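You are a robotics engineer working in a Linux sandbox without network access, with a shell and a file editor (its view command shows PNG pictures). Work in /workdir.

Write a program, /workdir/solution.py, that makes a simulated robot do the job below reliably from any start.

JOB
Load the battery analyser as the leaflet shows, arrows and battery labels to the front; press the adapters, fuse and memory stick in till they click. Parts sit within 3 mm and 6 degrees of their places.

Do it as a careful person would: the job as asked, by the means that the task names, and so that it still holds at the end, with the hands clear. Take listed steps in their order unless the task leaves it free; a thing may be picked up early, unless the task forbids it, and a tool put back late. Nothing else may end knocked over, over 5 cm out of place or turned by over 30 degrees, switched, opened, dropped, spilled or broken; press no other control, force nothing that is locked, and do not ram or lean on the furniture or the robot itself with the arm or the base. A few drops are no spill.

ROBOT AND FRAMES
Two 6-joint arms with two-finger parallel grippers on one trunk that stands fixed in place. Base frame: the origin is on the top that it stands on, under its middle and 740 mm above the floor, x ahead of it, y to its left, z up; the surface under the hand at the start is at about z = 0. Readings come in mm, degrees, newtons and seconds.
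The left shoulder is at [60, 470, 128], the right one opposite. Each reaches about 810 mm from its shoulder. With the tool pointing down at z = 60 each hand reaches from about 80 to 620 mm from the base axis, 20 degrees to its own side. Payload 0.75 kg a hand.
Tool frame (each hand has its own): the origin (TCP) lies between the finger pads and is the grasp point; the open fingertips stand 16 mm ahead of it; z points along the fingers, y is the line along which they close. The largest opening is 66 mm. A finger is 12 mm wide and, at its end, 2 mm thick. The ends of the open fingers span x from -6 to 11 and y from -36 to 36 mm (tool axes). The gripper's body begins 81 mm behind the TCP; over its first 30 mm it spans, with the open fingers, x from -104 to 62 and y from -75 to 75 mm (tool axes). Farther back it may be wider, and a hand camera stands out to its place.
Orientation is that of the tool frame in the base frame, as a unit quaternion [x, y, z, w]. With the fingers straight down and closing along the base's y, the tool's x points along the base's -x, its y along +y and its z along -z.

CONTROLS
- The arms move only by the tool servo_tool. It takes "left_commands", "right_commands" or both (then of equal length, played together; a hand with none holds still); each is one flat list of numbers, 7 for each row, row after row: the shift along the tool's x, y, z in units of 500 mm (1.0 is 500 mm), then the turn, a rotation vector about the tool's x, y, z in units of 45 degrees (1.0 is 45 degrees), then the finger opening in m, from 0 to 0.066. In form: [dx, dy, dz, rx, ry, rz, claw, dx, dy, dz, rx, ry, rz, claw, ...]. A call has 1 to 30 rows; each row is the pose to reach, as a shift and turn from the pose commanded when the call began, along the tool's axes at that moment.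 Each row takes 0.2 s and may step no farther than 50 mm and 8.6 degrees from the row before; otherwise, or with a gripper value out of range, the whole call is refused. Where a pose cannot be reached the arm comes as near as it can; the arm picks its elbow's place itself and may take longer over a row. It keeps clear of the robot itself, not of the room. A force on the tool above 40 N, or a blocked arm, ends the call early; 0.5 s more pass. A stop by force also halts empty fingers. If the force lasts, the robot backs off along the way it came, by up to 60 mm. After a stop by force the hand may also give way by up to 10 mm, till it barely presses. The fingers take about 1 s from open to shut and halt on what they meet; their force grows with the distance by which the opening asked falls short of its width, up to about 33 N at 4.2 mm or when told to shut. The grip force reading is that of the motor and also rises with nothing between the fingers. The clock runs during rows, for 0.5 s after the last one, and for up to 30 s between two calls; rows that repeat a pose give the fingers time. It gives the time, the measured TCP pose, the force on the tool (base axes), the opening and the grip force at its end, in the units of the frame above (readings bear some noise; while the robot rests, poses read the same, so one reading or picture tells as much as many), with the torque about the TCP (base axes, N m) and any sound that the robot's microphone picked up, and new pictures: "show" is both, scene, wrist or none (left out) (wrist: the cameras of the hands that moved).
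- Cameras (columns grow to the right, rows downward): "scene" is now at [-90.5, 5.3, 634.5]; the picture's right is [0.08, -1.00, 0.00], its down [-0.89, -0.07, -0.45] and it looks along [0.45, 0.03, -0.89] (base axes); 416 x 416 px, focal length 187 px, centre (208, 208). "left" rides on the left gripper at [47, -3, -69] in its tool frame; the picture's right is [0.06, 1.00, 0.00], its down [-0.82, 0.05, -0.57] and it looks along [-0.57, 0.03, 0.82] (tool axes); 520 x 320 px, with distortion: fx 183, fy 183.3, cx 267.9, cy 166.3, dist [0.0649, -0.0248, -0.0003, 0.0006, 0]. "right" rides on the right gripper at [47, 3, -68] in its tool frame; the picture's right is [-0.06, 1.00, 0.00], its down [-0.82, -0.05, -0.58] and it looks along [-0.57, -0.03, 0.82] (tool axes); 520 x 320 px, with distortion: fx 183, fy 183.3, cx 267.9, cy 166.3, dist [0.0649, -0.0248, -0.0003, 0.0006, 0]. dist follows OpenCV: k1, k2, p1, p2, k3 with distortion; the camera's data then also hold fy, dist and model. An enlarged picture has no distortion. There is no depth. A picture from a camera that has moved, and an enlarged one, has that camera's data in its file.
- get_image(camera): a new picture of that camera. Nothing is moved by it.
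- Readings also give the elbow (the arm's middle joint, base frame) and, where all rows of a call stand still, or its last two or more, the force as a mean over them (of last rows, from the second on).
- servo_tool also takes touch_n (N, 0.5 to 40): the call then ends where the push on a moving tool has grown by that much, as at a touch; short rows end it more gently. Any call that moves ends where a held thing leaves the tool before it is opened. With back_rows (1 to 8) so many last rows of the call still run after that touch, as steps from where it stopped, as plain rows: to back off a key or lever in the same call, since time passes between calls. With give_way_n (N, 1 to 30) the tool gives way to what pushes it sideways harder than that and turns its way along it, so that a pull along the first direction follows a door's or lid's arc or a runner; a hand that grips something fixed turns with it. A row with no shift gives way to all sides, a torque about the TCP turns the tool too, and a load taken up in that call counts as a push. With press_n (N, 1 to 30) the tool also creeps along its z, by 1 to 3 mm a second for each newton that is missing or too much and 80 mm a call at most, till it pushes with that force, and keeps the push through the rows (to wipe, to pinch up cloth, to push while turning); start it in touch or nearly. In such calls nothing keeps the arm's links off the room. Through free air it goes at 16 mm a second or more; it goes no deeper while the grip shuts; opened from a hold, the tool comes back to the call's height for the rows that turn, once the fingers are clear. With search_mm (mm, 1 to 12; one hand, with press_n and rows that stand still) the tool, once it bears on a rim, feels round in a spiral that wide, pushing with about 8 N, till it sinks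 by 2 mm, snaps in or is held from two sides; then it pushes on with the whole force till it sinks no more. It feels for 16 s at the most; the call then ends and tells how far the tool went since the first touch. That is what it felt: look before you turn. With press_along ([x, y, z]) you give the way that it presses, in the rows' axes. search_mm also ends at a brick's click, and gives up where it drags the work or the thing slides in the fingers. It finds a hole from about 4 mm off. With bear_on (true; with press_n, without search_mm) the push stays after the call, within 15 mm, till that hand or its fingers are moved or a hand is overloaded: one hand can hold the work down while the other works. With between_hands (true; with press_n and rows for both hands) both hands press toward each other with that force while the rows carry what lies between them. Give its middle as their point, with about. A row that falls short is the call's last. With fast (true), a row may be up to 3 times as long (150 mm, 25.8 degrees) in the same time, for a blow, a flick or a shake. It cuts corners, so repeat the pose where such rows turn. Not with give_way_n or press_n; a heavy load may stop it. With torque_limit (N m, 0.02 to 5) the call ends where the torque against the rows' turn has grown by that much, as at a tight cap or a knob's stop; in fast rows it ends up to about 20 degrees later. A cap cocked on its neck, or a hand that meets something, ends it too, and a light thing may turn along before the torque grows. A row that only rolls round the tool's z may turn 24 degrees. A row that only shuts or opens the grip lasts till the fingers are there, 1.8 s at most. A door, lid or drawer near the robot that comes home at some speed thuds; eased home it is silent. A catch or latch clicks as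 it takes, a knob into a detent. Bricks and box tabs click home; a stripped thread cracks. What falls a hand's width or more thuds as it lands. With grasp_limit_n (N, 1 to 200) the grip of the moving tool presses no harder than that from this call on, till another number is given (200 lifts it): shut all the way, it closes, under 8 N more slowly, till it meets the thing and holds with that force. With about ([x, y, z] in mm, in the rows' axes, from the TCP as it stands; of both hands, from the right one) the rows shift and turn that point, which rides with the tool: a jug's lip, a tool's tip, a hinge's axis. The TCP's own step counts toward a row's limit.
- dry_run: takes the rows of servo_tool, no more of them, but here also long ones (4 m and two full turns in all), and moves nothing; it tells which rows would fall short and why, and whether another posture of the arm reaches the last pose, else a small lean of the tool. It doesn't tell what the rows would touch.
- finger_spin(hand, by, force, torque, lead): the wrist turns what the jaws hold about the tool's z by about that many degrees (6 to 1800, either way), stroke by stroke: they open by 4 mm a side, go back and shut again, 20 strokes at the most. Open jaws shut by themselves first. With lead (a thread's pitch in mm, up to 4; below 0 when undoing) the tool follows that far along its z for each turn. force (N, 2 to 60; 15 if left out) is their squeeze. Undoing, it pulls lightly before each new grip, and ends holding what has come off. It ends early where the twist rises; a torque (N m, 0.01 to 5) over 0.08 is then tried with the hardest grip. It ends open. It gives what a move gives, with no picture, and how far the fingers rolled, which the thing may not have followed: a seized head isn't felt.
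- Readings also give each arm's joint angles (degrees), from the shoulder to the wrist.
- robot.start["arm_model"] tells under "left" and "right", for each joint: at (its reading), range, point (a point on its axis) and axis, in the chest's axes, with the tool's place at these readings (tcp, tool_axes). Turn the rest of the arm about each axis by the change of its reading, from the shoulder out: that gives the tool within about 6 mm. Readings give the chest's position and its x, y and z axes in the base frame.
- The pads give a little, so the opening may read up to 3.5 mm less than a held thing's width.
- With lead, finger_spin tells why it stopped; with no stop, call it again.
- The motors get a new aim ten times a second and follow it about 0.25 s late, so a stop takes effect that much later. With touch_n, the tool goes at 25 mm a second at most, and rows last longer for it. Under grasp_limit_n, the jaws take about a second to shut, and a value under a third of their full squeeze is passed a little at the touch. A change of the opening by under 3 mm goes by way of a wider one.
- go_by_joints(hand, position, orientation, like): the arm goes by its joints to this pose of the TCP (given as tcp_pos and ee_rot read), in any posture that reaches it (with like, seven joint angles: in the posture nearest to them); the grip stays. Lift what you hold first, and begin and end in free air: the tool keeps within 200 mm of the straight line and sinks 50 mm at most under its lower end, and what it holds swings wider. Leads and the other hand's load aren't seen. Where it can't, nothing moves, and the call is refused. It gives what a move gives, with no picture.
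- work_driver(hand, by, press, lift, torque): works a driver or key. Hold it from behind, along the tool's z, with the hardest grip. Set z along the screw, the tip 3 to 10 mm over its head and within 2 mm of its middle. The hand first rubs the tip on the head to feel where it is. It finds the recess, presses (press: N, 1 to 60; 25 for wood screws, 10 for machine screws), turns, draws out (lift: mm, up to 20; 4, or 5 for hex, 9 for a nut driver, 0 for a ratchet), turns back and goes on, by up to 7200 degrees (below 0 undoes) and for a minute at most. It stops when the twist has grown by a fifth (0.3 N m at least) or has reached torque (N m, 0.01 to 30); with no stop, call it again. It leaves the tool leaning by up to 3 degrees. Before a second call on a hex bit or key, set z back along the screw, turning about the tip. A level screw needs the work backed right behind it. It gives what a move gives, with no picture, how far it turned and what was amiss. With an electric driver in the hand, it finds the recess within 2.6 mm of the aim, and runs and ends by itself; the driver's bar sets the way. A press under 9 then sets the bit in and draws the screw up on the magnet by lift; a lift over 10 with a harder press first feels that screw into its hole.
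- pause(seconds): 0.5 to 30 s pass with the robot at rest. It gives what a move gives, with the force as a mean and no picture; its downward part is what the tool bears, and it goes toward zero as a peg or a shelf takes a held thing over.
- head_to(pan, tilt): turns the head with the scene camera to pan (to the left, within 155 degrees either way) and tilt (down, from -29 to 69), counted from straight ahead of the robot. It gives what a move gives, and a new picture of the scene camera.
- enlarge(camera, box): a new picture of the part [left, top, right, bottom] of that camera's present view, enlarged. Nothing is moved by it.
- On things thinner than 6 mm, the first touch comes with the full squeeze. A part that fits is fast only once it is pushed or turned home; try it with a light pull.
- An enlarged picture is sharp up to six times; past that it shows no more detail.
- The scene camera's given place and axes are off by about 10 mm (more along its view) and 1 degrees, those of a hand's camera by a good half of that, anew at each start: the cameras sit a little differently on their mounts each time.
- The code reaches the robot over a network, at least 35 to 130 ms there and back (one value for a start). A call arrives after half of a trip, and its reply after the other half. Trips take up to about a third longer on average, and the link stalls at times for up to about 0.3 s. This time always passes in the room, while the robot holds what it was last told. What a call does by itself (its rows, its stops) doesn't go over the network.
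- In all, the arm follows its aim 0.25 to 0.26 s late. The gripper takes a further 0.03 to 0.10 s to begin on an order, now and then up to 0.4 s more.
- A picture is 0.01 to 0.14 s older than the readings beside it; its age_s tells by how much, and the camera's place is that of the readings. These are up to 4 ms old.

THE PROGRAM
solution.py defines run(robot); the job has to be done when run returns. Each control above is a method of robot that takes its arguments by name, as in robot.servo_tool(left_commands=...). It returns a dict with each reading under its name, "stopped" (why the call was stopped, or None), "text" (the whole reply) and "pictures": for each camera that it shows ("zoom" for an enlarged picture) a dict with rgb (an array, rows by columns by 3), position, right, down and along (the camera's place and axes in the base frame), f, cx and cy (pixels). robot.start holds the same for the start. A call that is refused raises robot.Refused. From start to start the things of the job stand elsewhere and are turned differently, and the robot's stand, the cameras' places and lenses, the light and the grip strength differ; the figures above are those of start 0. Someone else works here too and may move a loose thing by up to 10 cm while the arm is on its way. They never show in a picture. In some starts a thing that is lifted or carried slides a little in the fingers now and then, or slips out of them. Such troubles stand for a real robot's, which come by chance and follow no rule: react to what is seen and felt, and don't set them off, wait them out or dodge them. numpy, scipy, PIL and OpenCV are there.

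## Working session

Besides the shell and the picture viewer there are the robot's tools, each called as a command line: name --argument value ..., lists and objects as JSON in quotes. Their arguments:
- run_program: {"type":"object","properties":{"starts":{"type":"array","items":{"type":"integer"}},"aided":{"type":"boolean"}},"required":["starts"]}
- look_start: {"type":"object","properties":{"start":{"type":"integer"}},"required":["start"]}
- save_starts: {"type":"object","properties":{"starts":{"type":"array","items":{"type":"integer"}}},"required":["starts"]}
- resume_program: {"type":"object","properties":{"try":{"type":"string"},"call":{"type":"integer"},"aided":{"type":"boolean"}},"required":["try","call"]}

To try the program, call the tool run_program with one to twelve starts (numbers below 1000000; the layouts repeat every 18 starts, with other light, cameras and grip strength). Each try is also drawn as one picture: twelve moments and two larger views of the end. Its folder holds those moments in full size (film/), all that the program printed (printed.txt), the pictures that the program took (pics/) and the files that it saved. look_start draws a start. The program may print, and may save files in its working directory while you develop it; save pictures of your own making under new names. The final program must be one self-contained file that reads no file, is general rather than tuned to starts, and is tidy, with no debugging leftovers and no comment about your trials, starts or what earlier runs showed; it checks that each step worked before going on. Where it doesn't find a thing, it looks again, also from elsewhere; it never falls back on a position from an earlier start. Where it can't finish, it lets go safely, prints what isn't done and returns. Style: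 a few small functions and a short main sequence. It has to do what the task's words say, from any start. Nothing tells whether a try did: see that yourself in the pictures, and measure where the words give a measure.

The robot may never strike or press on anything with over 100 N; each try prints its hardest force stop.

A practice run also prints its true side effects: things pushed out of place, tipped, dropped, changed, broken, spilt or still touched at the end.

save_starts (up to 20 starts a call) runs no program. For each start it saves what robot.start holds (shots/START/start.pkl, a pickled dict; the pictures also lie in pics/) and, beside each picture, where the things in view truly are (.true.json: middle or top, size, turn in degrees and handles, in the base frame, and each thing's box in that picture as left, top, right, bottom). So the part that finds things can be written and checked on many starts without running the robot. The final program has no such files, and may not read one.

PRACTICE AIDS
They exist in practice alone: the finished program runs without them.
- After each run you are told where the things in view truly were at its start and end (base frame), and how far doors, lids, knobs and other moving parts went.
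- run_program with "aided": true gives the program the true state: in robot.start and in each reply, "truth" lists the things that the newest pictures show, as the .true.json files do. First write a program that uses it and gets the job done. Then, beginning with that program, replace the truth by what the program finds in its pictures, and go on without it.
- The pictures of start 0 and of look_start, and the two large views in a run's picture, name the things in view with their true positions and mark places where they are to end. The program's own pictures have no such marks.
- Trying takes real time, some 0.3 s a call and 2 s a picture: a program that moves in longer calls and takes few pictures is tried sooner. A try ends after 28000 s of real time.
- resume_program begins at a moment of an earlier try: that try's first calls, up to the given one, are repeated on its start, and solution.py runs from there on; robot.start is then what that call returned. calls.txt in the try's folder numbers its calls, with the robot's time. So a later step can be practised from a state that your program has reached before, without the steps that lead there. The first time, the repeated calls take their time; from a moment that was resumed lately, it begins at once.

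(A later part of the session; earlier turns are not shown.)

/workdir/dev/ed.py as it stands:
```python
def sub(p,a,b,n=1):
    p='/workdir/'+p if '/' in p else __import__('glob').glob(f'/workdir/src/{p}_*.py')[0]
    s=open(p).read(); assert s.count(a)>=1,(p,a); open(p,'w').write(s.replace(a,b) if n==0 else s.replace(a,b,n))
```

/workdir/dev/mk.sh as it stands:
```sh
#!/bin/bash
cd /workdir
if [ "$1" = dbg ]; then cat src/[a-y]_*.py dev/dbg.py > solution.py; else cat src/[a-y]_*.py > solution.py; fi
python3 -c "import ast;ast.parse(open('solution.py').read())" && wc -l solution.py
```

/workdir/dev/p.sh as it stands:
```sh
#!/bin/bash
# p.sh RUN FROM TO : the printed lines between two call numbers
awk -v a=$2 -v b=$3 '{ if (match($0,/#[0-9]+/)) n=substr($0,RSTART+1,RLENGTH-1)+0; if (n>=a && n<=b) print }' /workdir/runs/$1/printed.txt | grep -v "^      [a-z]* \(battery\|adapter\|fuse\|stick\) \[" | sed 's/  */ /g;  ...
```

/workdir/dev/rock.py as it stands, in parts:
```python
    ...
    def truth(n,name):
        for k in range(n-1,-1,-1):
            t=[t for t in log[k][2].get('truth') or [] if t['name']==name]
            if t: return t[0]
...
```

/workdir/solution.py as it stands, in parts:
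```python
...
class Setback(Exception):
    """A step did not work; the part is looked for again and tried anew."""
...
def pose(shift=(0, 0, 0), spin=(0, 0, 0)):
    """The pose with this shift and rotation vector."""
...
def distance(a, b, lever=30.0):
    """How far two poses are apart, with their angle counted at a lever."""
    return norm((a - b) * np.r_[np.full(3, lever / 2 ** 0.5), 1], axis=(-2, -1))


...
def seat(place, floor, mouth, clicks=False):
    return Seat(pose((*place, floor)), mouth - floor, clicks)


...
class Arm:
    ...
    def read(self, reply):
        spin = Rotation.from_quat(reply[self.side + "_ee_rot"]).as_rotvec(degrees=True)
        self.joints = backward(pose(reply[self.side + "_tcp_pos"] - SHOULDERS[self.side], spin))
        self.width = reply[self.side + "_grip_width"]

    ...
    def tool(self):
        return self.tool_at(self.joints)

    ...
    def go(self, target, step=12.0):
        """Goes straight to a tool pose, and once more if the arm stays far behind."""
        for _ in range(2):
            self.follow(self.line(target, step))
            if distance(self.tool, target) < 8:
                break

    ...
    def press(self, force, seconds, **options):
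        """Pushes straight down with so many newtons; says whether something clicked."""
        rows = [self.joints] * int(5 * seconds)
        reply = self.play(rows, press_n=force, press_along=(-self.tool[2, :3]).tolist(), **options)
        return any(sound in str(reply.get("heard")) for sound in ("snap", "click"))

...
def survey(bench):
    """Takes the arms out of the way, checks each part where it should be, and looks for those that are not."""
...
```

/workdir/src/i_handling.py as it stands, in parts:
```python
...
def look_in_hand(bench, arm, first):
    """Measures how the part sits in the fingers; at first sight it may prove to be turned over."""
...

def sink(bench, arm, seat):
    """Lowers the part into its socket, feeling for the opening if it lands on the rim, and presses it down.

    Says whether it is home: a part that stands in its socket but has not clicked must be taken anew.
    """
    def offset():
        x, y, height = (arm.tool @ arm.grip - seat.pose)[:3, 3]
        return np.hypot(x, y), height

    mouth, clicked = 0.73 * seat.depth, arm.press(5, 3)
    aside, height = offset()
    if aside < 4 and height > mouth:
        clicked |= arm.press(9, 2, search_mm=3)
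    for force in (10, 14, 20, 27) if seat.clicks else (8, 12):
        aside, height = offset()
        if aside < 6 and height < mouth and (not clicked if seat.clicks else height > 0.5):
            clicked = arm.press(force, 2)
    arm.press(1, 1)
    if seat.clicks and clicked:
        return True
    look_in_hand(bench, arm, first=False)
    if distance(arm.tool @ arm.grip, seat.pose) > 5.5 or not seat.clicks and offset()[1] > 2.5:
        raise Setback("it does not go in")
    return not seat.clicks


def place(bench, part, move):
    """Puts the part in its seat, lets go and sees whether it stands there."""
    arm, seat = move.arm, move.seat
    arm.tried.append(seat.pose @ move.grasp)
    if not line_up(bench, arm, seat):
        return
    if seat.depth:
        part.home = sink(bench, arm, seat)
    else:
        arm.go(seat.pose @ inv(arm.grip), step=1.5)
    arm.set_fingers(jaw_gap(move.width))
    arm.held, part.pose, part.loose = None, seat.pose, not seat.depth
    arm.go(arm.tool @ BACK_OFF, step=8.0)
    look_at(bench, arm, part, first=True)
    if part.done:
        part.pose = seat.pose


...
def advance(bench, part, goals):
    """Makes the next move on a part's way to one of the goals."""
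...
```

```bash
cd /workdir && dev/p.sh 032_start83 250 305 200; dev/p.sh 032_start87 250 275 200; dev/p.sh 032_start77 250 270 200
```

```text
#256 t=406 PLAN black battery right w 6.0 z [0.0, 0.42, -0.91] -> [-22. 37.5 72. 0. 0. 0. ] z [0.0, 0.42, -0.91] q [70. 32. 64. 9. 59. -23.]
 #260 look_at a0.85 .79/61 [-74.4 -320. 40.8 -0.2 -0.2 -0.7] true [-75. -320. 41. 0.] tilt 0
 #264 look_at a0.82 .83/69 .82/68 [-74.8 -320.1 40.6 -0. -0.6 0. ] true [-75. -320. 41. 0.] tilt 0
#269 t=434 PLAN black battery right w 5.7 z [0.01, 0.42, -0.91] -> [-22. 37.5 72. 0. 0. 0. ] z [0.0, 0.42, -0.91] q [70. 31. 65. 9. 59. -22.]
 #277 in_hand a0.85 .81/179 b.91/184 [-23.8 38.1 140.9 0.5 -0.4 -0.6] true [-23. 39. 140. 0.] tilt 0 w 4.7
 settle x3 [0.3 0.5 -0.8]
 #284 in_hand a0.80 .83/181 b.84/182 [-21.8 37.7 123.9 -0.1 0.3 0.3] true [-21. 38. 123. 0.] tilt 1 w 4.7
 #285 right {'press_n': 5} F [-1.9, -4.6, 8.8] w 4.7 []
 part at [-20.9 38. 119.5 0.4 0.5 -0. ] true [-20. 38. 119. 0.] tilt 2
 #286 right {'press_n': 9, 'search_mm': 3} F [2.6, 8.9, 5.7] w 4.5 d): it sank and bears again, or is held from two sides; the commanded po ['the right tool went since the first touch: [-0.1, 2.2, -13
 part at [-21.2 39.9 106.3 0. 0.6 -0.1] true [-21. 40. 106. 0.] tilt 3
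 #287 right {'press_n': 8} F [1.2, 6.0, 13.5] w 4.9 []
 part at [-21.3 40.1 106.2 0.6 0.6 -0.2] true [-21. 40. 106. 0.] tilt 3
 #288 right {'press_n': 12} F [1.7, 0.7, 15.1] w 4.9 []
 part at [-21.2 40.7 106.2 1.2 0.5 -0.3] true [-21. 40. 106. 0.] tilt 3
 #289 right {'press_n': 1} F [-5.5, -13.3, 1.3] w 4.3 []
 part at [-21.4 40.6 106.4 1.1 0.6 -0.3] true [-21. 40. 106. 0.] tilt 3
 #293 in_hand a0.81 .79/105 b.82/102 [-21.3 39.3 105.9 -0.5 0.5 -0.3] true [-21. 40. 106. 0.] tilt 3 w 4.3
 #297 look_at a0.81 .71/82 [-22.3 37.4 105.4 0.3 -0.4 -0.4] true [-22. 40. 106. 0.] tilt 2
 #250 in_hand a0.81 .69/127 b.69/127 [-22. 114.3 143.2 0. -0.5 -0.6] true [-22. 113. 143. 0.] tilt 2 w 4.6
 settle x2 [-0.3 0.4 1.4]
 #256 in_hand a0.74 .73/125 b.73/125 [-22. 112.6 121.1 0.3 0.3 0.3] true [-22. 112. 121. 1.] tilt 2 w 4.6
 #257 right {'press_n': 5} F [-0.2, -4.7, 7.2] w 4.6 []
 part at [-21.7 112.8 113.1 0.6 0.5 0.3] true [-21. 112. 113. 1.] tilt 2
 #258 right {'press_n': 9, 'search_mm': 3} F [-5.8, -5.3, 8.1] w 4.6 ['the right tool went since the first touch: [1.0, 0.7, -1.7]']
 part at [-21.4 113.9 98.7 1.8 1.3 1.7] true [-21. 112. 100. 2.] tilt 1
 #259 right {'press_n': 1} F [-5.1, -1.9, 4.3] w 4.6 []
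 part at [-21.2 113.6 98.9 1.3 1.3 0.9] true [-21. 112. 100. 1.] tilt 2
 #263 in_hand a0.73 .70/72 b.75/71 [-21.2 112.8 99.2 0.9 1.2 0.7] true [-21. 112. 100. 1.] tilt 2 w 4.6
 #267 look_at a0.92 .76/52 [-21.8 112.4 99.7 -0.1 0.8 0.4] true [-21. 112. 100. 1.] tilt 0
 #253 in_hand a0.77 .76/102 b.76/102 [-21.8 112.9 118.4 -0. 0.4 -0.2] true [-22. 112. 119. 0.] tilt 1 w 4.4
 #254 right {'press_n': 5} F [-0.5, -2.6, 5.3] w 4.4 []
 part at [-20.7 113.6 112.7 0.3 0.5 -0.5] true [-21. 113. 114. 0.] tilt 1
 #255 right {'press_n': 9, 'search_mm': 3} F [0.1, -0.7, 0.6] w 4.4 d): it sank and bears again, or is held from two sides; the commanded po ['the right tool went since the first touch: [0.0, 1.9, -13
 part at [-20.9 114.8 99.5 -0.8 0.4 -0.1] true [-21. 113. 101. 0.] tilt 2
 #256 right {'press_n': 1} F [6.1, 8.9, 9.1] w 4.4 []
 part at [-20.8 114.9 99.4 -0.8 0.5 -0.1] true [-21. 113. 101. 0.] tilt 2
 #260 in_hand a0.75 .64/60 b.70/58 [-21.2 115.1 99.4 -0.5 0.4 -0.2] true [-21. 113. 101. 0.] tilt 2 w 4.4
 #264 look_at a0.83 1.02/40 [-21.5 113.2 99.9 -0.4 0.3 0.1] true [-22. 113. 101. 0.] tilt 1
```

```bash
cd /workdir && cat > /tmp/e2.py <<'E'
exec(open('/workdir/dev/ed.py').read())
s=open('/workdir/src/i_handling.py').read()
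a=s.index('def sink('); b=s.index('def place(')
s=s[:a]+'''def sink(bench, arm, seat):
    """Lowers the part into its socket, feeling for the opening if it lands on the rim, and presses it down.

    Says whether it is home: a part that stands in its socket but has not clicked must be taken anew.
    """
    def offset():
        return (arm.tool @ arm.grip - seat.pose)[:3, 3]

    def entered():
        return offset()[2] < 0.73 * seat.depth and norm(offset()[:2]) < 6

    clicked = arm.press(5, 2.4)
    for options in ({}, {"search_mm": 3}):
        if not entered() and norm(offset()[:2]) < 4:
            clicked |= arm.press(9, 2, **options)
    for force in (10, 14, 20, 27) if seat.clicks else (8, 12):
        if entered() and (not clicked if seat.clicks else offset()[2] > 0.5):
            clicked = arm.press(force, 2)
    arm.press(1, 1)
    if entered() and norm(offset()[:2]) > 1.5:
        ease(arm, offset())
    if seat.clicks and clicked:
        return True
    look_in_hand(bench, arm, first=False)
    if distance(arm.tool @ arm.grip, seat.pose) > 5.5 or not seat.clicks and offset()[2] > 2.5:
        raise Setback("it does not go in")
    return not seat.clicks


def ease(arm, offset):
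    arm.go(pose(offset * [-1, -1, 0]) @ arm.tool, step=0.5)


'''+s[b:]
open('/workdir/src/i_handling.py','w').write(s)
E
python3 /tmp/e2.py && dev/mk.sh dbg && cat > dev/hack2.py <<'E'

EASE = [True]
_ease = ease
def ease(arm, offset):
    name = {'white battery': 'blue adapter', 'black battery': 'red adapter'}.get(arm.held.name)
    if name and arm.tool[2, 3] > 100:
        def state(): return f"part {(arm.tool @ arm.grip)[:2, 3] - arm.held.goals[0].pose[:2, 3]} btilt {SPY.truth[arm.held.name]['tilt']} adapter {SPY.truth[name]['centre']} t{SPY.truth[name]['tilt']} F {SPY.last[arm.side + '_force']}"
        print('EXP before', state())
        _ease(arm, offset)
        print('EXP after ', state())
    else: _ease(arm, offset)
def load(bench):
    survey(bench)
    def until(part, goals, there):
        for _ in range(12):
            if there(): return
            try: advance(bench, part, goals)
            except Setback as s:
                print('EXP setback', s); survey(bench)
    P = bench.parts
    for p in P[:2]: until(p, p.goals, lambda: p.done)
    for cycle in range(5):
        for p, a in ((P[4], P[0]), (P[5], P[1])):
            for arm in bench.arms: arm.tried = []
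            t0 = SPY.truth[a.name]['tilt']
            until(p, p.goals, lambda: p.done)
            print('EXP', p.name, SPY.n, 'adapter tilt', t0, '->', SPY.truth[a.name]['tilt'], SPY.truth[a.name]['centre'], SPY.truth[p.name]['centre'])
            p.home = False
            for arm in bench.arms: arm.tried = []
            if cycle < 4: until(p, [p.holder], lambda: p.pose is not None and distance(p.pose, p.holder.pose) < 5)
E
cat dev/hack2.py >> solution.py
```

```text
1528 solution.py
```

run_program --starts '[83,65]' --aided true

```text
start 83: the program ran to its end; ended at 1362 s after 968 calls; force stops 0; side effects: none; picture: runs/033_start83/film.png
truly, at the start (base frame, mm): white battery middle [267.0, -184.0, 36.0], turned -90.0 degrees; black battery middle [192.0, -269.0, 41.0], turned -90.0 degrees; green battery middle [267.0, -269.0, 35.0], turned -90.0 degrees; orange battery middle [192.0, -184.0, 39.0], turned -90.0 degrees; blue adapter middle [142.0, 208.0, 21.0], turned -36.0 degrees; red adapter middle [379.0, 413.0, 22.0], turned 7.0 degrees; yellow adapter middle [392.0, 337.0, 21.0], turned -140.0 degrees; grey adapter middle [210.0, 379.0, 22.0], turned 151.0 degrees; memory stick middle [342.0, -184.0, 34.0], turned -90.0 degrees; blade fuse middle [312.0, -377.0, 14.0], turned -59.0 degrees; battery analyser middle [267.0, 51.0, 40.0], turned -90.0 degrees; analyser leaflet middle [507.0, 35.0, 133.0], turned -91.0 degrees; analyser board middle [267.0, 51.0, 12.0], turned -90.0 degrees
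truly, at the end (base frame, mm): white battery middle [246.0, 165.0, 100.0], turned -90.0 degrees; black battery middle [246.0, 91.0, 105.0], turned -90.0 degrees; green battery middle [267.0, -268.0, 35.0], turned -90.0 degrees; orange battery middle [192.0, -183.0, 39.0], turned -90.0 degrees; blue adapter middle [246.0, 165.0, 74.0], turned -90.0 degrees; red adapter middle [246.0, 90.0, 74.0], turned -90.0 degrees; yellow adapter middle [394.0, 338.0, 21.0], turned -140.0 degrees; grey adapter middle [211.0, 380.0, 22.0], turned 151.0 degrees; memory stick middle [342.0, -183.0, 34.0], turned -90.0 degrees; blade fuse middle [312.0, -377.0, 14.0], turned -59.0 degrees
                                                                                                                                                                                                                                                                                                                                                                                                                                                                                                                                                                                                                                                                                                                                                                                                                                                                                                                                                                                                                                                                                                                                                                                                                                                                                                                                                                                                                                                                                                                                                                                                                                                                                                                                                                                    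                                                                                                                                                                                                                                                                                                                                                                                                                                                                                                                                                                                                                       
END calls 968 t 1362 cpu 242 setbacks [] not done ['yellow adapter', 'grey adapter', 'white battery', 'black battery', 'green battery', 'orange battery', 'blade fuse', 'memory stick']

start 65: the program ran to its end; ended at 1444 s after 946 calls; force stops 0; side effects: none; picture: runs/033_start65/film.png
truly, at the start (base frame, mm): white battery middle [267.0, -184.0, 36.0], turned -90.0 degrees; black battery middle [192.0, -269.0, 41.0], turned -90.0 degrees; green battery middle [267.0, -269.0, 35.0], turned -90.0 degrees; orange battery middle [192.0, -184.0, 39.0], turned -90.0 degrees; blue adapter middle [142.0, 208.0, 21.0], turned -36.0 degrees; red adapter middle [379.0, 413.0, 22.0], turned 7.0 degrees; yellow adapter middle [392.0, 337.0, 21.0], turned -140.0 degrees; grey adapter middle [210.0, 379.0, 22.0], turned 151.0 degrees; memory stick middle [342.0, -184.0, 34.0], turned -90.0 degrees; blade fuse middle [312.0, -377.0, 14.0], turned -59.0 degrees; battery analyser middle [267.0, 51.0, 40.0], turned -90.0 degrees; analyser leaflet middle [507.0, 36.0, 133.0], turned -91.0 degrees; analyser board middle [267.0, 51.0, 12.0], turned -90.0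 degrees
truly, at the end (base frame, mm): white battery middle [246.0, 164.0, 100.0], turned -90.0 degrees; black battery middle [246.0, 90.0, 105.0], turned -90.0 degrees; green battery middle [268.0, -268.0, 35.0], turned -90.0 degrees; orange battery middle [193.0, -183.0, 39.0], turned -90.0 degrees; blue adapter middle [246.0, 165.0, 74.0], turned -90.0 degrees; red adapter middle [246.0, 90.0, 74.0], turned -90.0 degrees; yellow adapter middle [395.0, 338.0, 21.0], turned -140.0 degrees; grey adapter middle [211.0, 380.0, 22.0], turned 151.0 degrees; memory stick middle [343.0, -183.0, 34.0], turned -90.0 degrees; blade fuse middle [312.0, -377.0, 14.0], turned -59.0 degrees
                                                                                                                                                                                                                                                                                                                                                                                                                                                                                                                                                                                                                                                                                                                                                                                                                                                                                                                                                                                                                                                                                                                                                                                                                                                                                                                                                                                                                                                                                                                                                                                                                                                                                                                                                                           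                                                                                                                                                                                                                                                                                                                                                                                                                                                                                                                                                                                                                                
END calls 946 t 1444 cpu 237 setbacks [] not done ['yellow adapter', 'grey adapter', 'white battery', 'black battery', 'green battery', 'orange battery', 'blade fuse', 'memory stick']
```

```bash
cd /workdir && grep -h EXP runs/033_start83/printed.txt | cut -c1-200; echo; grep -h EXP runs/033_start65/printed.txt | cut -c1-200;  python3 dev/rock.py 033 | cut -c1-260; python3 dev/jump.py 033
```

```text
EXP white battery 152 adapter tilt 0 -> 0 [245.0, 163.0, 74.0] [245.0, 163.0, 100.0]
EXP before part [0.6 3.8] btilt 1 adapter [245.0, 89.0, 74.0] t0 F [-3.9, -11.1, -0.4]
EXP after  part [0.3 2.6] btilt 1 adapter [245.0, 89.0, 74.0] t0 F [7.9, 20.6, 2.4]
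EXP black battery 259 adapter tilt 0 -> 0 [245.0, 89.0, 74.0] [245.0, 88.0, 105.0]
EXP white battery 339 adapter tilt 0 -> 0 [245.0, 164.0, 74.0] [245.0, 164.0, 100.0]
EXP before part [0.7 3. ] btilt 1 adapter [245.0, 89.0, 74.0] t0 F [2.4, 6.6, 7.2]
EXP after  part [-0.1  2.3] btilt 1 adapter [245.0, 89.0, 74.0] t0 F [7.7, 22.7, -0.9]
EXP black battery 445 adapter tilt 0 -> 0 [245.0, 89.0, 74.0] [245.0, 89.0, 105.0]
EXP white battery 542 adapter tilt 0 -> 0 [245.0, 164.0, 74.0] [245.0, 164.0, 100.0]
EXP before part [0.7 2.7] btilt 1 adapter [245.0, 89.0, 74.0] t0 F [3.4, 7.3, 8.0]
EXP after  part [0.2 1.9] btilt 1 adapter [245.0, 89.0, 74.0] t0 F [6.9, 19.9, 0.6]
EXP black battery 638 adapter tilt 0 -> 0 [245.0, 89.0, 74.0] [245.0, 89.0, 105.0]
EXP white battery 722 adapter tilt 0 -> 0 [246.0, 164.0, 74.0] [246.0, 164.0, 100.0]
EXP before part [0.5 4.2] btilt 2 adapter [246.0, 90.0, 75.0] t2 F [-4.2, -13.0, 1.8]
EXP after  part [-0.3  3.1] btilt 2 adapter [246.0, 90.0, 75.0] t2 F [8.0, 23.0, 2.5]
EXP black battery 822 adapter tilt 0 -> 2 [246.0, 90.0, 75.0] [245.0, 91.0, 106.0]
EXP white battery 915 adapter tilt 0 -> 0 [246.0, 165.0, 74.0] [246.0, 165.0, 100.0]
EXP black battery 964 adapter tilt 1 -> 1 [246.0, 90.0, 74.0] [246.0, 91.0, 105.0]

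EXP white battery 168 adapter tilt 1 -> 0 [245.0, 163.0, 74.0] [245.0, 163.0, 100.0]
EXP black battery 259 adapter tilt 0 -> 0 [245.0, 88.0, 74.0] [245.0, 89.0, 105.0]
EXP white battery 335 adapter tilt 0 -> 0 [245.0, 163.0, 74.0] [245.0, 163.0, 100.0]
EXP black battery 453 adapter tilt 0 -> 1 [245.0, 89.0, 74.0] [245.0, 90.0, 105.0]
EXP white battery 537 adapter tilt 0 -> 0 [245.0, 164.0, 74.0] [245.0, 164.0, 100.0]
EXP black battery 629 adapter tilt 1 -> 1 [245.0, 89.0, 74.0] [245.0, 90.0, 105.0]
EXP white battery 707 adapter tilt 0 -> 0 [246.0, 164.0, 74.0] [246.0, 164.0, 100.0]
EXP black battery 809 adapter tilt 1 -> 0 [246.0, 89.0, 74.0] [246.0, 90.0, 105.0]
EXP white battery 887 adapter tilt 0 -> 0 [246.0, 164.0, 74.0] [246.0, 164.0, 100.0]
EXP before part [0.  5.4] btilt 1 adapter [246.0, 90.0, 74.0] t0 F [-5.0, -15.9, -0.2]
EXP after  part [0.1 5.3] btilt 0 adapter [246.0, 90.0, 74.0] t0 F [6.1, 16.9, 7.9]
EXP black battery 942 adapter tilt 0 -> 0 [246.0, 90.0, 74.0] [246.0, 90.0, 105.0]
36 insertions; search in 7
033_start65 442 black right 5.7  5: b[1  1 45]t1 a74t0 F[2  4 15] 9: b[1  1 45]t1 a74t0 F[-0 -4 10] 9s: b[1  1 31]t1 a74t1 F[1 3 3] 1: b[1  1 31]t1 a74t1 F[4 9 9] END 74.0 1
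033_start65 798 black right 5.6  5: b[1  1 45]t2 a74t1 F[2  5 15] 9: b[1  2 45]t2 a74t1 F[-1 -4 10] 9s: b[0  1 31]t1 a74t0 F[1 5 3] 1: b[0  1 31]t1 a74t0 F[4 8 9] END 74.0 0
033_start65 927 black right 5.5  5: b[1  1 46]t1 a74t0 F[5 13 10] 9: b[1  2 46]t1 a74t0 F[3  8 14] 9s: b[0  0 31]t1 a74t0 F[1 4 4] 8: b[0  0 31]t1 a74t0 F[2  6 12] 12: b[1  0 31]t1 a74t0 F[2  1 16] 1: b[0  0 31]t1 a74t0 F[-5 -16  -0] END 74.0 0
033_start83 245 black right 5.5  5: b[2  1 45]t2 a74t0 F[-2 -7  6] 9: b[2  1 45]t2 a74t0 F[-0 -2 16] 9s: b[1  0 31]t1 a74t0 F[2 4 3] 8: b[1  0 31]t2 a74t0 F[1 2 9] 12: b[1  1 31]t2 a74t0 F[2  0 16] 1: b[1  0 31]t1 a74t0 F[-4 -11  -0] END 74.0 0
033_start83 433 black right 5.7  5: b[2  1 45]t1 a74t0 F[0  2 13] 9: b[2  1 45]t1 a74t0 F[2  2 16] 9s: b[1  0 31]t1 a74t0 F[0 2 2] 1: b[1  0 31]t1 a74t0 F[2 7 7] END 74.0 0
033_start83 626 black right 5.6  5: b[2  1 46]t1 a74t0 F[1 -1 11] 9: b[2  1 45]t1 a74t0 F[1  0 14] 9s: b[1  0 31]t1 a74t0 F[2 4 4] 1: b[1  1 31]t1 a74t0 F[3 7 8] END 74.0 0
033_start83 808 black right 5.8  5: b[1  1 45]t1 a74t0 F[4  5 14] 9: b[0  1 45]t1 a74t1 F[3  4 14] 9s: b[0  1 31]t2 a75t1 F[2 5 3] 8: b[0  1 31]t2 a75t1 F[2  5 12] 12: b[0  2 31]t2 a75t2 F[1  0 16] 1: b[0  2 31]t2 a75t2 F[-4 -13  2] END 75.0 2
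033_start83 858 black right 5.8  5: b[-53 -358  -34]t1 a75t1 F[0 -1 10] 1: b[-53 -358  -34]t1 a75t1 F[1 1 2] END 75.0 1
search 2 lateral pct [0.8 0.9 0.9 0.9 0.9] z [-2.5 -2.5 -2.4 -2.  -1.6 -1.5]
plain 32 lateral pct [0.2 1.1 1.4 1.7 1.8] z [-1.3 -1.2 -0.7  0.   0.   0.1]
```

```bash
cd /workdir && cat > /tmp/e2.py <<'E'
exec(open('/workdir/dev/ed.py').read())
s=open('/workdir/src/i_handling.py').read()
a=s.index('def sink('); b=s.index('def place(')
s=s[:a]+'''def sink(bench, arm, seat):
    """Lowers the part into its socket, feeling for the opening if it lands on the rim, and presses it down.

    Says whether it is home: a part that stands in its socket but has not clicked must be taken anew.
    """
    def offset():
        return (arm.tool @ arm.grip - seat.pose)[:3, 3]

    def entered():
        return offset()[2] < 0.73 * seat.depth and norm(offset()[:2]) < 6

    clicked = arm.press(5, 2.4)
    for force, options in ((8, {}), (6, {"search_mm": 3})):
        if not entered() and norm(offset()[:2]) < 4:
            clicked |= arm.press(force, 1.4, **options)
    for force in (10, 14, 20, 27) if seat.clicks else (7, 10):
        if entered() and (not clicked if seat.clicks else offset()[2] > 2):
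            clicked = arm.press(force, 2)
    arm.press(1, 1)
    if seat.clicks and clicked:
        return True
    look_in_hand(bench, arm, first=False)
    if distance(arm.tool @ arm.grip, seat.pose) > 5.5 or not seat.clicks and offset()[2] > 2.5:
        raise Setback("it does not go in")
    return not seat.clicks


'''+s[b:]
open('/workdir/src/i_handling.py','w').write(s)
s=open('/workdir/dev/hack2.py').read()
open('/workdir/dev/hack2.py','w').write('\n'+s[s.index('def load('):])
E
python3 /tmp/e2.py && dev/mk.sh dbg && cat dev/hack2.py >> solution.py
```

```text
1522 solution.py
```

run_program --starts '[83,91,101]' --aided true

```text
start 83: the program ran to its end; ended at 1246 s after 897 calls; force stops 0; side effects: none; picture: runs/034_start83/film.png
truly, at the start (base frame, mm): white battery middle [267.0, -184.0, 36.0], turned -90.0 degrees; black battery middle [192.0, -269.0, 41.0], turned -90.0 degrees; green battery middle [267.0, -269.0, 35.0], turned -90.0 degrees; orange battery middle [192.0, -184.0, 39.0], turned -90.0 degrees; blue adapter middle [142.0, 208.0, 21.0], turned -36.0 degrees; red adapter middle [379.0, 413.0, 22.0], turned 7.0 degrees; yellow adapter middle [392.0, 337.0, 21.0], turned -140.0 degrees; grey adapter middle [210.0, 379.0, 22.0], turned 151.0 degrees; memory stick middle [342.0, -184.0, 34.0], turned -90.0 degrees; blade fuse middle [312.0, -377.0, 14.0], turned -59.0 degrees; battery analyser middle [267.0, 51.0, 40.0], turned -90.0 degrees; analyser leaflet middle [507.0, 35.0, 133.0], turned -91.0 degrees; analyser board middle [267.0, 51.0, 12.0], turned -90.0 degrees
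truly, at the end (base frame, mm): white battery middle [246.0, 164.0, 100.0], turned -90.0 degrees; black battery middle [246.0, 90.0, 105.0], turned -90.0 degrees; green battery middle [267.0, -268.0, 35.0], turned -90.0 degrees; orange battery middle [192.0, -183.0, 39.0], turned -90.0 degrees; blue adapter middle [246.0, 164.0, 74.0], turned -90.0 degrees; red adapter middle [246.0, 89.0, 74.0], turned -90.0 degrees; yellow adapter middle [394.0, 337.0, 21.0], turned -140.0 degrees; grey adapter middle [211.0, 380.0, 22.0], turned 151.0 degrees; memory stick middle [342.0, -183.0, 34.0], turned -90.0 degrees; blade fuse middle [312.0, -377.0, 14.0], turned -59.0 degrees
                                                                                                                                                                                                                                                                                                                                                                                                                                                                                                                                                                                                                                                                                                                                                                                                                                                                                                                                                                                                                                                                                                                                                                                                                                                                                                                                                                                                                                                                                                                                                                                                                                                                                                                                                                                    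                                                                                                                                                                                                                                                                                                                                                                                                                                                                                                                                                                                                                       
END calls 897 t 1246 cpu 236 setbacks [] not done ['yellow adapter', 'grey adapter', 'white battery', 'black battery', 'green battery', 'orange battery', 'blade fuse', 'memory stick']

start 91: the program ran to its end; ended at 1308 s after 917 calls; force stops 0; side effects: none; picture: runs/034_start91/film.png
truly, at the start (base frame, mm): white battery middle [267.0, -184.0, 36.0], turned -90.0 degrees; black battery middle [192.0, -269.0, 41.0], turned -90.0 degrees; green battery middle [267.0, -269.0, 35.0], turned -90.0 degrees; orange battery middle [192.0, -184.0, 39.0], turned -90.0 degrees; blue adapter middle [288.0, 361.0, 22.0], turned 33.0 degrees; red adapter middle [18.0, 270.0, 14.0], turned -68.0 degrees; yellow adapter middle [240.0, 476.0, 14.0], turned 154.0 degrees; grey adapter middle [392.0, 393.0, 21.0], turned 34.0 degrees; memory stick middle [342.0, -184.0, 34.0], turned -90.0 degrees; blade fuse middle [423.0, -340.0, 14.0], turned -161.0 degrees; battery analyser middle [267.0, 51.0, 40.0], turned -90.0 degrees; analyser leaflet middle [522.0, 32.0, 133.0], turned -92.0 degrees; analyser board middle [267.0, 51.0, 12.0], turned -90.0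 degrees
truly, at the end (base frame, mm): white battery middle [245.0, 164.0, 100.0], turned -90.0 degrees; black battery middle [245.0, 89.0, 105.0], turned -90.0 degrees; green battery middle [267.0, -269.0, 35.0], turned -90.0 degrees; orange battery middle [192.0, -184.0, 39.0], turned -90.0 degrees; blue adapter middle [245.0, 164.0, 74.0], turned -90.0 degrees; red adapter middle [245.0, 89.0, 74.0], turned -90.0 degrees; yellow adapter middle [240.0, 476.0, 14.0], turned 154.0 degrees; grey adapter middle [394.0, 393.0, 21.0], turned 33.0 degrees; memory stick middle [342.0, -184.0, 34.0], turned -90.0 degrees; blade fuse middle [423.0, -340.0, 14.0], turned -161.0 degrees
                                                                                                                                                                                                                                                                                                                                                                                                                                                                                                                                                                                                                                                                                                                                                                                                                                                                                                                                                                                                                                                                                                                                                                                                                                                                                                                                                                                                                                                                                                                                                                                                                                                                                                                                                                            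                                                                                                                                                                                                                                                                                                                                                                                                                                                                                                                                                                                                                               
END calls 917 t 1308 cpu 221 setbacks [] not done ['yellow adapter', 'grey adapter', 'white battery', 'black battery', 'green battery', 'orange battery', 'blade fuse', 'memory stick']

start 101: the program ran to its end; ended at 1278 s after 887 calls; force stops 0; side effects: none; picture: runs/034_start101/film.png
truly, at the start (base frame, mm): white battery middle [267.0, -184.0, 36.0], turned -90.0 degrees; black battery middle [192.0, -269.0, 41.0], turned -90.0 degrees; green battery middle [267.0, -269.0, 35.0], turned -90.0 degrees; orange battery middle [192.0, -184.0, 39.0], turned -90.0 degrees; blue adapter middle [142.0, 208.0, 21.0], turned -36.0 degrees; red adapter middle [379.0, 413.0, 22.0], turned 7.0 degrees; yellow adapter middle [392.0, 337.0, 21.0], turned -140.0 degrees; grey adapter middle [210.0, 379.0, 22.0], turned 151.0 degrees; memory stick middle [342.0, -184.0, 34.0], turned -90.0 degrees; blade fuse middle [312.0, -377.0, 14.0], turned -59.0 degrees; battery analyser middle [267.0, 51.0, 40.0], turned -90.0 degrees; analyser leaflet middle [507.0, 35.0, 133.0], turned -91.0 degrees; analyser board middle [267.0, 51.0, 12.0],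 turned -90.0 degrees
truly, at the end (base frame, mm): white battery middle [246.0, 164.0, 100.0], turned -90.0 degrees; black battery middle [246.0, 90.0, 105.0], turned -90.0 degrees; green battery middle [267.0, -269.0, 35.0], turned -90.0 degrees; orange battery middle [192.0, -183.0, 39.0], turned -90.0 degrees; blue adapter middle [246.0, 164.0, 74.0], turned -90.0 degrees; red adapter middle [246.0, 89.0, 74.0], turned -90.0 degrees; yellow adapter middle [394.0, 337.0, 21.0], turned -140.0 degrees; grey adapter middle [211.0, 379.0, 22.0], turned 151.0 degrees; memory stick middle [342.0, -184.0, 34.0], turned -90.0 degrees; blade fuse middle [312.0, -377.0, 14.0], turned -59.0 degrees
                                                                                                                                                                                                                                                                                                                                                                                                                                                                                                                                                                                                                                                                                                                                                                                                                                                                                                                                                                                                                                                                                                                                                                                                                                                                                                                                                                                                                                                                                                                                                                                                                                                                                                                                                              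                                                                                                                                                                                                                                                                                                                                                                                                                                                                                                                                                                                                                                             
END calls 887 t 1278 cpu 236 setbacks [] not done ['yellow adapter', 'grey adapter', 'white battery', 'black battery', 'green battery', 'orange battery', 'blade fuse', 'memory stick']
```

```bash
cd /workdir && for s in 83 91 101; do grep -h EXP runs/034_start$s/printed.txt | cut -c1-200; echo; done;  python3 dev/rock.py 034 | cut -c1-260; python3 dev/jump.py 034
```

```text
EXP white battery 148 adapter tilt 0 -> 0 [245.0, 163.0, 74.0] [245.0, 164.0, 100.0]
EXP black battery 247 adapter tilt 0 -> 0 [245.0, 89.0, 74.0] [245.0, 89.0, 105.0]
EXP white battery 321 adapter tilt 0 -> 0 [245.0, 163.0, 74.0] [245.0, 163.0, 100.0]
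EXP black battery 417 adapter tilt 0 -> 0 [245.0, 89.0, 74.0] [245.0, 89.0, 105.0]
EXP white battery 497 adapter tilt 0 -> 0 [245.0, 164.0, 74.0] [245.0, 164.0, 100.0]
EXP black battery 596 adapter tilt 0 -> 0 [245.0, 89.0, 74.0] [245.0, 90.0, 105.0]
EXP white battery 672 adapter tilt 0 -> 0 [246.0, 164.0, 74.0] [246.0, 164.0, 100.0]
EXP black battery 769 adapter tilt 0 -> 0 [246.0, 89.0, 74.0] [246.0, 90.0, 105.0]
EXP white battery 842 adapter tilt 0 -> 0 [246.0, 164.0, 74.0] [246.0, 164.0, 100.0]
EXP black battery 893 adapter tilt 0 -> 0 [246.0, 89.0, 74.0] [246.0, 90.0, 105.0]

EXP white battery 146 adapter tilt 0 -> 0 [245.0, 163.0, 74.0] [245.0, 163.0, 100.0]
EXP black battery 240 adapter tilt 1 -> 1 [245.0, 89.0, 74.0] [245.0, 89.0, 105.0]
EXP white battery 332 adapter tilt 0 -> 0 [245.0, 163.0, 74.0] [245.0, 163.0, 100.0]
EXP black battery 417 adapter tilt 1 -> 1 [245.0, 88.0, 74.0] [245.0, 89.0, 105.0]
EXP white battery 500 adapter tilt 0 -> 0 [245.0, 163.0, 74.0] [245.0, 163.0, 100.0]
EXP black battery 587 adapter tilt 0 -> 0 [245.0, 88.0, 74.0] [245.0, 89.0, 105.0]
EXP white battery 681 adapter tilt 0 -> 0 [245.0, 163.0, 74.0] [245.0, 163.0, 100.0]
EXP black battery 776 adapter tilt 0 -> 0 [245.0, 89.0, 74.0] [246.0, 89.0, 105.0]
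EXP white battery 854 adapter tilt 0 -> 0 [245.0, 164.0, 74.0] [245.0, 163.0, 100.0]
EXP black battery 913 adapter tilt 0 -> 0 [245.0, 89.0, 74.0] [245.0, 89.0, 105.0]

EXP white battery 147 adapter tilt 0 -> 0 [245.0, 163.0, 74.0] [245.0, 163.0, 100.0]
EXP black battery 240 adapter tilt 1 -> 0 [245.0, 88.0, 74.0] [245.0, 89.0, 105.0]
EXP white battery 318 adapter tilt 0 -> 0 [245.0, 163.0, 74.0] [245.0, 164.0, 100.0]
EXP black battery 419 adapter tilt 0 -> 0 [245.0, 88.0, 74.0] [246.0, 89.0, 105.0]
EXP white battery 493 adapter tilt 0 -> 0 [245.0, 163.0, 74.0] [246.0, 163.0, 100.0]
EXP black battery 588 adapter tilt 0 -> 0 [245.0, 89.0, 74.0] [246.0, 89.0, 105.0]
EXP white battery 664 adapter tilt 0 -> 0 [245.0, 164.0, 74.0] [246.0, 163.0, 100.0]
EXP black battery 758 adapter tilt 0 -> 0 [245.0, 89.0, 74.0] [246.0, 89.0, 105.0]
EXP white battery 832 adapter tilt 0 -> 0 [246.0, 164.0, 74.0] [246.0, 164.0, 100.0]
EXP black battery 883 adapter tilt 0 -> 0 [246.0, 89.0, 74.0] [246.0, 90.0, 105.0]

54 insertions; search in 0
search 11 lateral pct [0.4 0.6 0.8 0.9 0.9] z [-1.9 -1.8 -1.7 -0.6  0.   0. ]
plain 49 lateral pct [0.6 1.1 1.5 2.  2.6] z [-2.9 -2.2 -0.8 -0.4  0.   0.2]
```

```bash
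cd /workdir && ls shots | tr '\n' ' '; ls shots/2003 shots/2003/pics; ls runs/032_start75/pics | head -12; python3 - <<'E'
import json,glob
f=glob.glob('/workdir/shots/2003/pics/*scene*.true.json')[0]
d=json.load(open(f)); print(str(d)[:900])
E
dev/p.sh 032_start86 585 640 170 | head -30
```

```text
0 1 10 11 12 13 14 15 16 17 2 2000 2001 2002 2003 2004 2005 2006 2007 2008 2009 2010 2011 2012 2013 2014 2015 2016 2017 2018 2019 3 4 5 6 7 8 9 shots/2003:
pics
start.pkl

shots/2003/pics:
000_left.json
000_left.png
000_left.true.json
000_right.json
000_right.png
000_right.true.json
000_scene.json
000_scene.png
000_scene.true.json
000_left.json
000_left.png
000_right.json
000_right.png
000_scene.json
000_scene.png
004_left.json
004_left.png
005_zoom.json
005_zoom.png
008_right.json
008_right.png
{'time_s': 0.0, 'things': [{'name': 'white battery', 'centre': [317.0, -234.0, 36.0], 'size': [39.0, 6.0, 56.0], 'yaw': -90.0, 'tilt': 0, 'foot_top_z': [8.0, 64.0], 'box': [268, 170, 284, 179]}, {'name': 'black battery', 'centre': [242.0, -319.0, 41.0], 'size': [50.0, 6.0, 66.0], 'yaw': -90.0, 'tilt': 0, 'foot_top_z': [8.0, 74.0], 'box': [296, 188, 319, 198]}, {'name': 'green battery', 'centre': [317.0, -319.0, 35.0], 'size': [34.0, 6.0, 53.0], 'yaw': -90.0, 'tilt': 0, 'foot_top_z': [8.0, 61.0], 'box': [294, 170, 309, 178]}, {'name': 'orange battery', 'centre': [242.0, -234.0, 39.0], 'size': [44.0, 6.0, 61.0], 'yaw': -90.0, 'tilt': 0, 'foot_top_z': [8.0, 69.0], 'box': [271, 189, 290, 198]}, {'name': 'blue adapter', 'centre': [377.0, 391.0, 19.0], 'size': [58.0, 40.0, 28.0], 'yaw': 132.0, 'tilt': 9, 'foot_top_z': [0.0, 38.0], 'box': [81, 157, 104, 178]}, {'name': 'red adapter', 'centre': 
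#591 t=625 PLAN blade fuse right w 28.7 z [0.08, -0.03, -1.0] -> [-166. -153. 4.5 0. -90. 0. ] z [-0.09, 0.0, -1.0] q [68. 19. 108. 5. 58. 67.]
 #593 right {} F [-0.8, -2.4, -5.9] w 0.0 d): the held thing left the tool; the commanded pose is now the measured ['heard: thud']
blade fuse: the right arm was stopped: stopped in row 13 (right hand): the held thing left the tool; the commanded pose is now the measured one
#606 follow a0.85 [0. 0. 0. 0. 0. 0.]
#606 t=689 survey a0.85 .72/47 .77/45 .90/52 .81/44 .73/45 .77/62 .76/39 .80/55 .03/19 b.05/21 .78/15 b.47/30 b.47/30 .16/30 .16/30 .47/30 .44/31 .43/31
END calls 966 t 1022 cpu 310 setbacks ['#593 the right arm was stopped: stopped in row 13 (right hand): the held thing left the tool; the commanded pose is now the measur
```

```bash
cd /workdir && ls runs/032_start75/pics | sed -n 12,40p | tr '\n' ' '; ls view pics | head -40 | tr '\n' ' '; cat > /tmp/leaf.py <<'E'
def run(robot):
    import cv2, numpy as np
    p = robot.head_to(pan=0, tilt=35)["pictures"]["scene"]
    z = robot.enlarge(camera="scene", box=[148, 150, 268, 250])["pictures"]["zoom"]
    cv2.imwrite("leaf.png", z["rgb"][..., ::-1])
E
cp /tmp/leaf.py solution.py
```

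```text
008_right.png 009_zoom.json 009_zoom.png 010_scene.json 010_scene.png 011_zoom.json 011_zoom.png 012_zoom.json 012_zoom.png 013_zoom.json 013_zoom.png 016_left.json 016_left.png 019_left.json 019_left.png 022_left.json 022_left.png 024_left.json 024_left.png 030_right.json 030_right.png 033_right.json 033_right.png 036_right.json 036_right.png 038_right.json 038_right.png 041_scene.json 041_scene.png pics:  view: a.png b.png c.png scenes0.png scenes1.png truth.txt 
```

run_program --starts '[1,2,40,1000]' --aided true

```text
start 1: the program ran to its end; ended at 2 s after 2 calls; force stops 0; side effects: none; picture: runs/035_start1/film.png
truly, at the start (base frame, mm): white battery middle [267.0, -184.0, 36.0], turned -90.0 degrees; black battery middle [192.0, -269.0, 41.0], turned -90.0 degrees; green battery middle [267.0, -269.0, 35.0], turned -90.0 degrees; orange battery middle [192.0, -184.0, 39.0], turned -90.0 degrees; blue adapter middle [288.0, 361.0, 22.0], turned 33.0 degrees; red adapter middle [18.0, 270.0, 14.0], turned -68.0 degrees; yellow adapter middle [240.0, 476.0, 14.0], turned 154.0 degrees; grey adapter middle [392.0, 393.0, 21.0], turned 34.0 degrees; memory stick middle [342.0, -184.0, 34.0], turned -90.0 degrees; blade fuse middle [423.0, -340.0, 14.0], turned -161.0 degrees; battery analyser middle [267.0, 51.0, 40.0], turned -90.0 degrees; analyser leaflet middle [522.0, 32.0, 133.0], turned -92.0 degrees; analyser board middle [267.0, 51.0, 12.0], turned -90.0 degrees
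truly, at the end (base frame, mm): white battery middle [267.0, -184.0, 36.0], turned -90.0 degrees; black battery middle [192.0, -269.0, 41.0], turned -90.0 degrees; green battery middle [267.0, -269.0, 35.0], turned -90.0 degrees; orange battery middle [192.0, -184.0, 39.0], turned -90.0 degrees; blue adapter middle [288.0, 361.0, 22.0], turned 33.0 degrees; red adapter middle [18.0, 270.0, 14.0], turned -68.0 degrees; yellow adapter middle [240.0, 476.0, 14.0], turned 154.0 degrees; grey adapter middle [392.0, 393.0, 21.0], turned 34.0 degrees; memory stick middle [342.0, -184.0, 34.0], turned -90.0 degrees; blade fuse middle [423.0, -340.0, 14.0], turned -161.0 degrees; battery analyser middle [267.0, 51.0, 40.0], turned -90.0 degrees; analyser leaflet middle [522.0, 32.0, 133.0], turned -92.0 degrees; analyser board middle [267.0, 51.0, 12.0], turned -90.0 degrees

start 2: the program ran to its end; ended at 2 s after 2 calls; force stops 0; side effects: none; picture: runs/035_start2/film.png
truly, at the start (base frame, mm): white battery middle [367.0, -184.0, 36.0], turned -90.0 degrees; black battery middle [292.0, -269.0, 41.0], turned -90.0 degrees; green battery middle [367.0, -269.0, 35.0], turned -90.0 degrees; orange battery middle [292.0, -184.0, 39.0], turned -90.0 degrees; blue adapter middle [196.0, 458.0, 14.0], turned 136.0 degrees; red adapter middle [362.0, 340.0, 22.0], turned 120.0 degrees; yellow adapter middle [422.0, 490.0, 14.0], turned -173.0 degrees; grey adapter middle [220.0, 218.0, 18.0], turned -147.0 degrees; memory stick middle [442.0, -184.0, 34.0], turned -90.0 degrees; blade fuse middle [160.0, -18.0, 14.0], turned 135.0 degrees; battery analyser middle [367.0, 51.0, 40.0], turned -90.0 degrees; analyser board middle [367.0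, 51.0, 12.0], turned -90.0 degrees; analyser leaflet middle [612.0, 33.0, 133.0], turned -89.0 degrees
truly, at the end (base frame, mm): white battery middle [367.0, -184.0, 36.0], turned -90.0 degrees; black battery middle [292.0, -269.0, 41.0], turned -90.0 degrees; green battery middle [367.0, -269.0, 35.0], turned -90.0 degrees; orange battery middle [292.0, -184.0, 39.0], turned -90.0 degrees; blue adapter middle [196.0, 458.0, 14.0], turned 136.0 degrees; red adapter middle [362.0, 340.0, 22.0], turned 120.0 degrees; yellow adapter middle [422.0, 490.0, 14.0], turned -173.0 degrees; grey adapter middle [220.0, 218.0, 18.0], turned -147.0 degrees; memory stick middle [442.0, -184.0, 34.0], turned -90.0 degrees; blade fuse middle [160.0, -18.0, 14.0], turned 135.0 degrees; battery analyser middle [367.0, 51.0, 40.0], turned -90.0 degrees; analyser board middle [367.0, 51.0, 12.0], turned -90.0 degrees; analyser leaflet middle [612.0, 33.0, 133.0], turned -89.0 degrees

start 40: the program ran to its end; ended at 2 s after 2 calls; force stops 0; side effects: none; picture: runs/035_start40/film.png
truly, at the start (base frame, mm): white battery middle [217.0, -234.0, 36.0], turned -90.0 degrees; black battery middle [142.0, -319.0, 41.0], turned -90.0 degrees; green battery middle [217.0, -319.0, 35.0], turned -90.0 degrees; orange battery middle [142.0, -234.0, 39.0], turned -90.0 degrees; blue adapter middle [351.0, 323.0, 20.0], turned -66.0 degrees; red adapter middle [207.0, 387.0, 19.0], turned -8.0 degrees; yellow adapter middle [151.0, 264.0, 22.0], turned -46.0 degrees; grey adapter middle [88.0, 162.0, 20.0], turned 65.0 degrees; memory stick middle [292.0, -234.0, 34.0], turned -90.0 degrees; blade fuse middle [80.0, -256.0, 5.0], turned 79.0 degrees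; analyser leaflet middle [469.0, -33.0, 133.0], turned -88.0 degrees; battery analyser middle [217.0, 1.0, 40.0], turned -90.0 degrees; analyser board middle [217.0, 1.0, 12.0], turned -90.0 degrees
truly, at the end (base frame, mm): white battery middle [217.0, -234.0, 36.0], turned -90.0 degrees; black battery middle [142.0, -319.0, 41.0], turned -90.0 degrees; green battery middle [217.0, -319.0, 35.0], turned -90.0 degrees; orange battery middle [142.0, -234.0, 39.0], turned -90.0 degrees; blue adapter middle [351.0, 323.0, 20.0], turned -66.0 degrees; red adapter middle [207.0, 387.0, 19.0], turned -8.0 degrees; yellow adapter middle [151.0, 264.0, 22.0], turned -46.0 degrees; grey adapter middle [88.0, 162.0, 20.0], turned 65.0 degrees; memory stick middle [292.0, -234.0, 34.0], turned -90.0 degrees; blade fuse middle [80.0, -256.0, 5.0], turned 79.0 degrees; analyser leaflet middle [469.0, -33.0, 133.0], turned -88.0 degrees; battery analyser middle [217.0, 1.0, 40.0], turned -90.0 degrees; analyser board middle [217.0, 1.0, 12.0], turned -90.0 degrees

start 1000: the program ran to its end; ended at 2 s after 2 calls; force stops 0; side effects: none; picture: runs/035_start1000/film.png
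truly, at the start (base frame, mm): white battery middle [317.0, -234.0, 36.0], turned -90.0 degrees; black battery middle [242.0, -319.0, 41.0], turned -90.0 degrees; green battery middle [317.0, -319.0, 35.0], turned -90.0 degrees; orange battery middle [242.0, -234.0, 39.0], turned -90.0 degrees; blue adapter middle [355.0, 245.0, 22.0], turned 165.0 degrees; red adapter middle [432.0, 324.0, 22.0], turned -29.0 degrees; yellow adapter middle [345.0, 369.0, 22.0], turned -121.0 degrees; grey adapter middle [167.0, 241.0, 18.0], turned 151.0 degrees; memory stick middle [392.0, -234.0, 34.0], turned -90.0 degrees; blade fuse middle [284.0, -392.0, 14.0], turned 144.0 degrees; battery analyser middle [317.0, 1.0, 40.0], turned -90.0 degrees; analyser board middle [317.0, 1.0, 12.0], turned -90.0 degrees; analyser leaflet middle [576.0, -23.0, 133.0], turned -92.0 degrees
truly, at the end (base frame, mm): white battery middle [317.0, -234.0, 36.0], turned -90.0 degrees; black battery middle [242.0, -319.0, 41.0], turned -90.0 degrees; green battery middle [317.0, -319.0, 35.0], turned -90.0 degrees; orange battery middle [242.0, -234.0, 39.0], turned -90.0 degrees; blue adapter middle [355.0, 245.0, 22.0], turned 165.0 degrees; red adapter middle [432.0, 324.0, 22.0], turned -29.0 degrees; yellow adapter middle [345.0, 369.0, 22.0], turned -121.0 degrees; grey adapter middle [167.0, 241.0, 18.0], turned 151.0 degrees; memory stick middle [392.0, -234.0, 34.0], turned -90.0 degrees; blade fuse middle [284.0, -392.0, 14.0], turned 144.0 degrees; battery analyser middle [317.0, 1.0, 40.0], turned -90.0 degrees; analyser board middle [317.0, 1.0, 12.0], turned -90.0 degrees; analyser leaflet middle [576.0, -23.0, 133.0], turned -92.0 degrees
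```

```bash
cd /workdir && dev/mk.sh dbg; python3 - <<'E'
import cv2,glob,numpy as np
ims=[cv2.imread(f) for f in sorted(glob.glob('/workdir/runs/035_*/leaf.png'))]
print([i.shape for i in ims])
cv2.imwrite('/workdir/view/leaves.png',np.vstack([np.hstack(ims[:2]),np.hstack(ims[2:])]))
E
```

```text
1522 solution.py
[(416, 416, 3), (416, 416, 3), (416, 416, 3), (416, 416, 3)]
```

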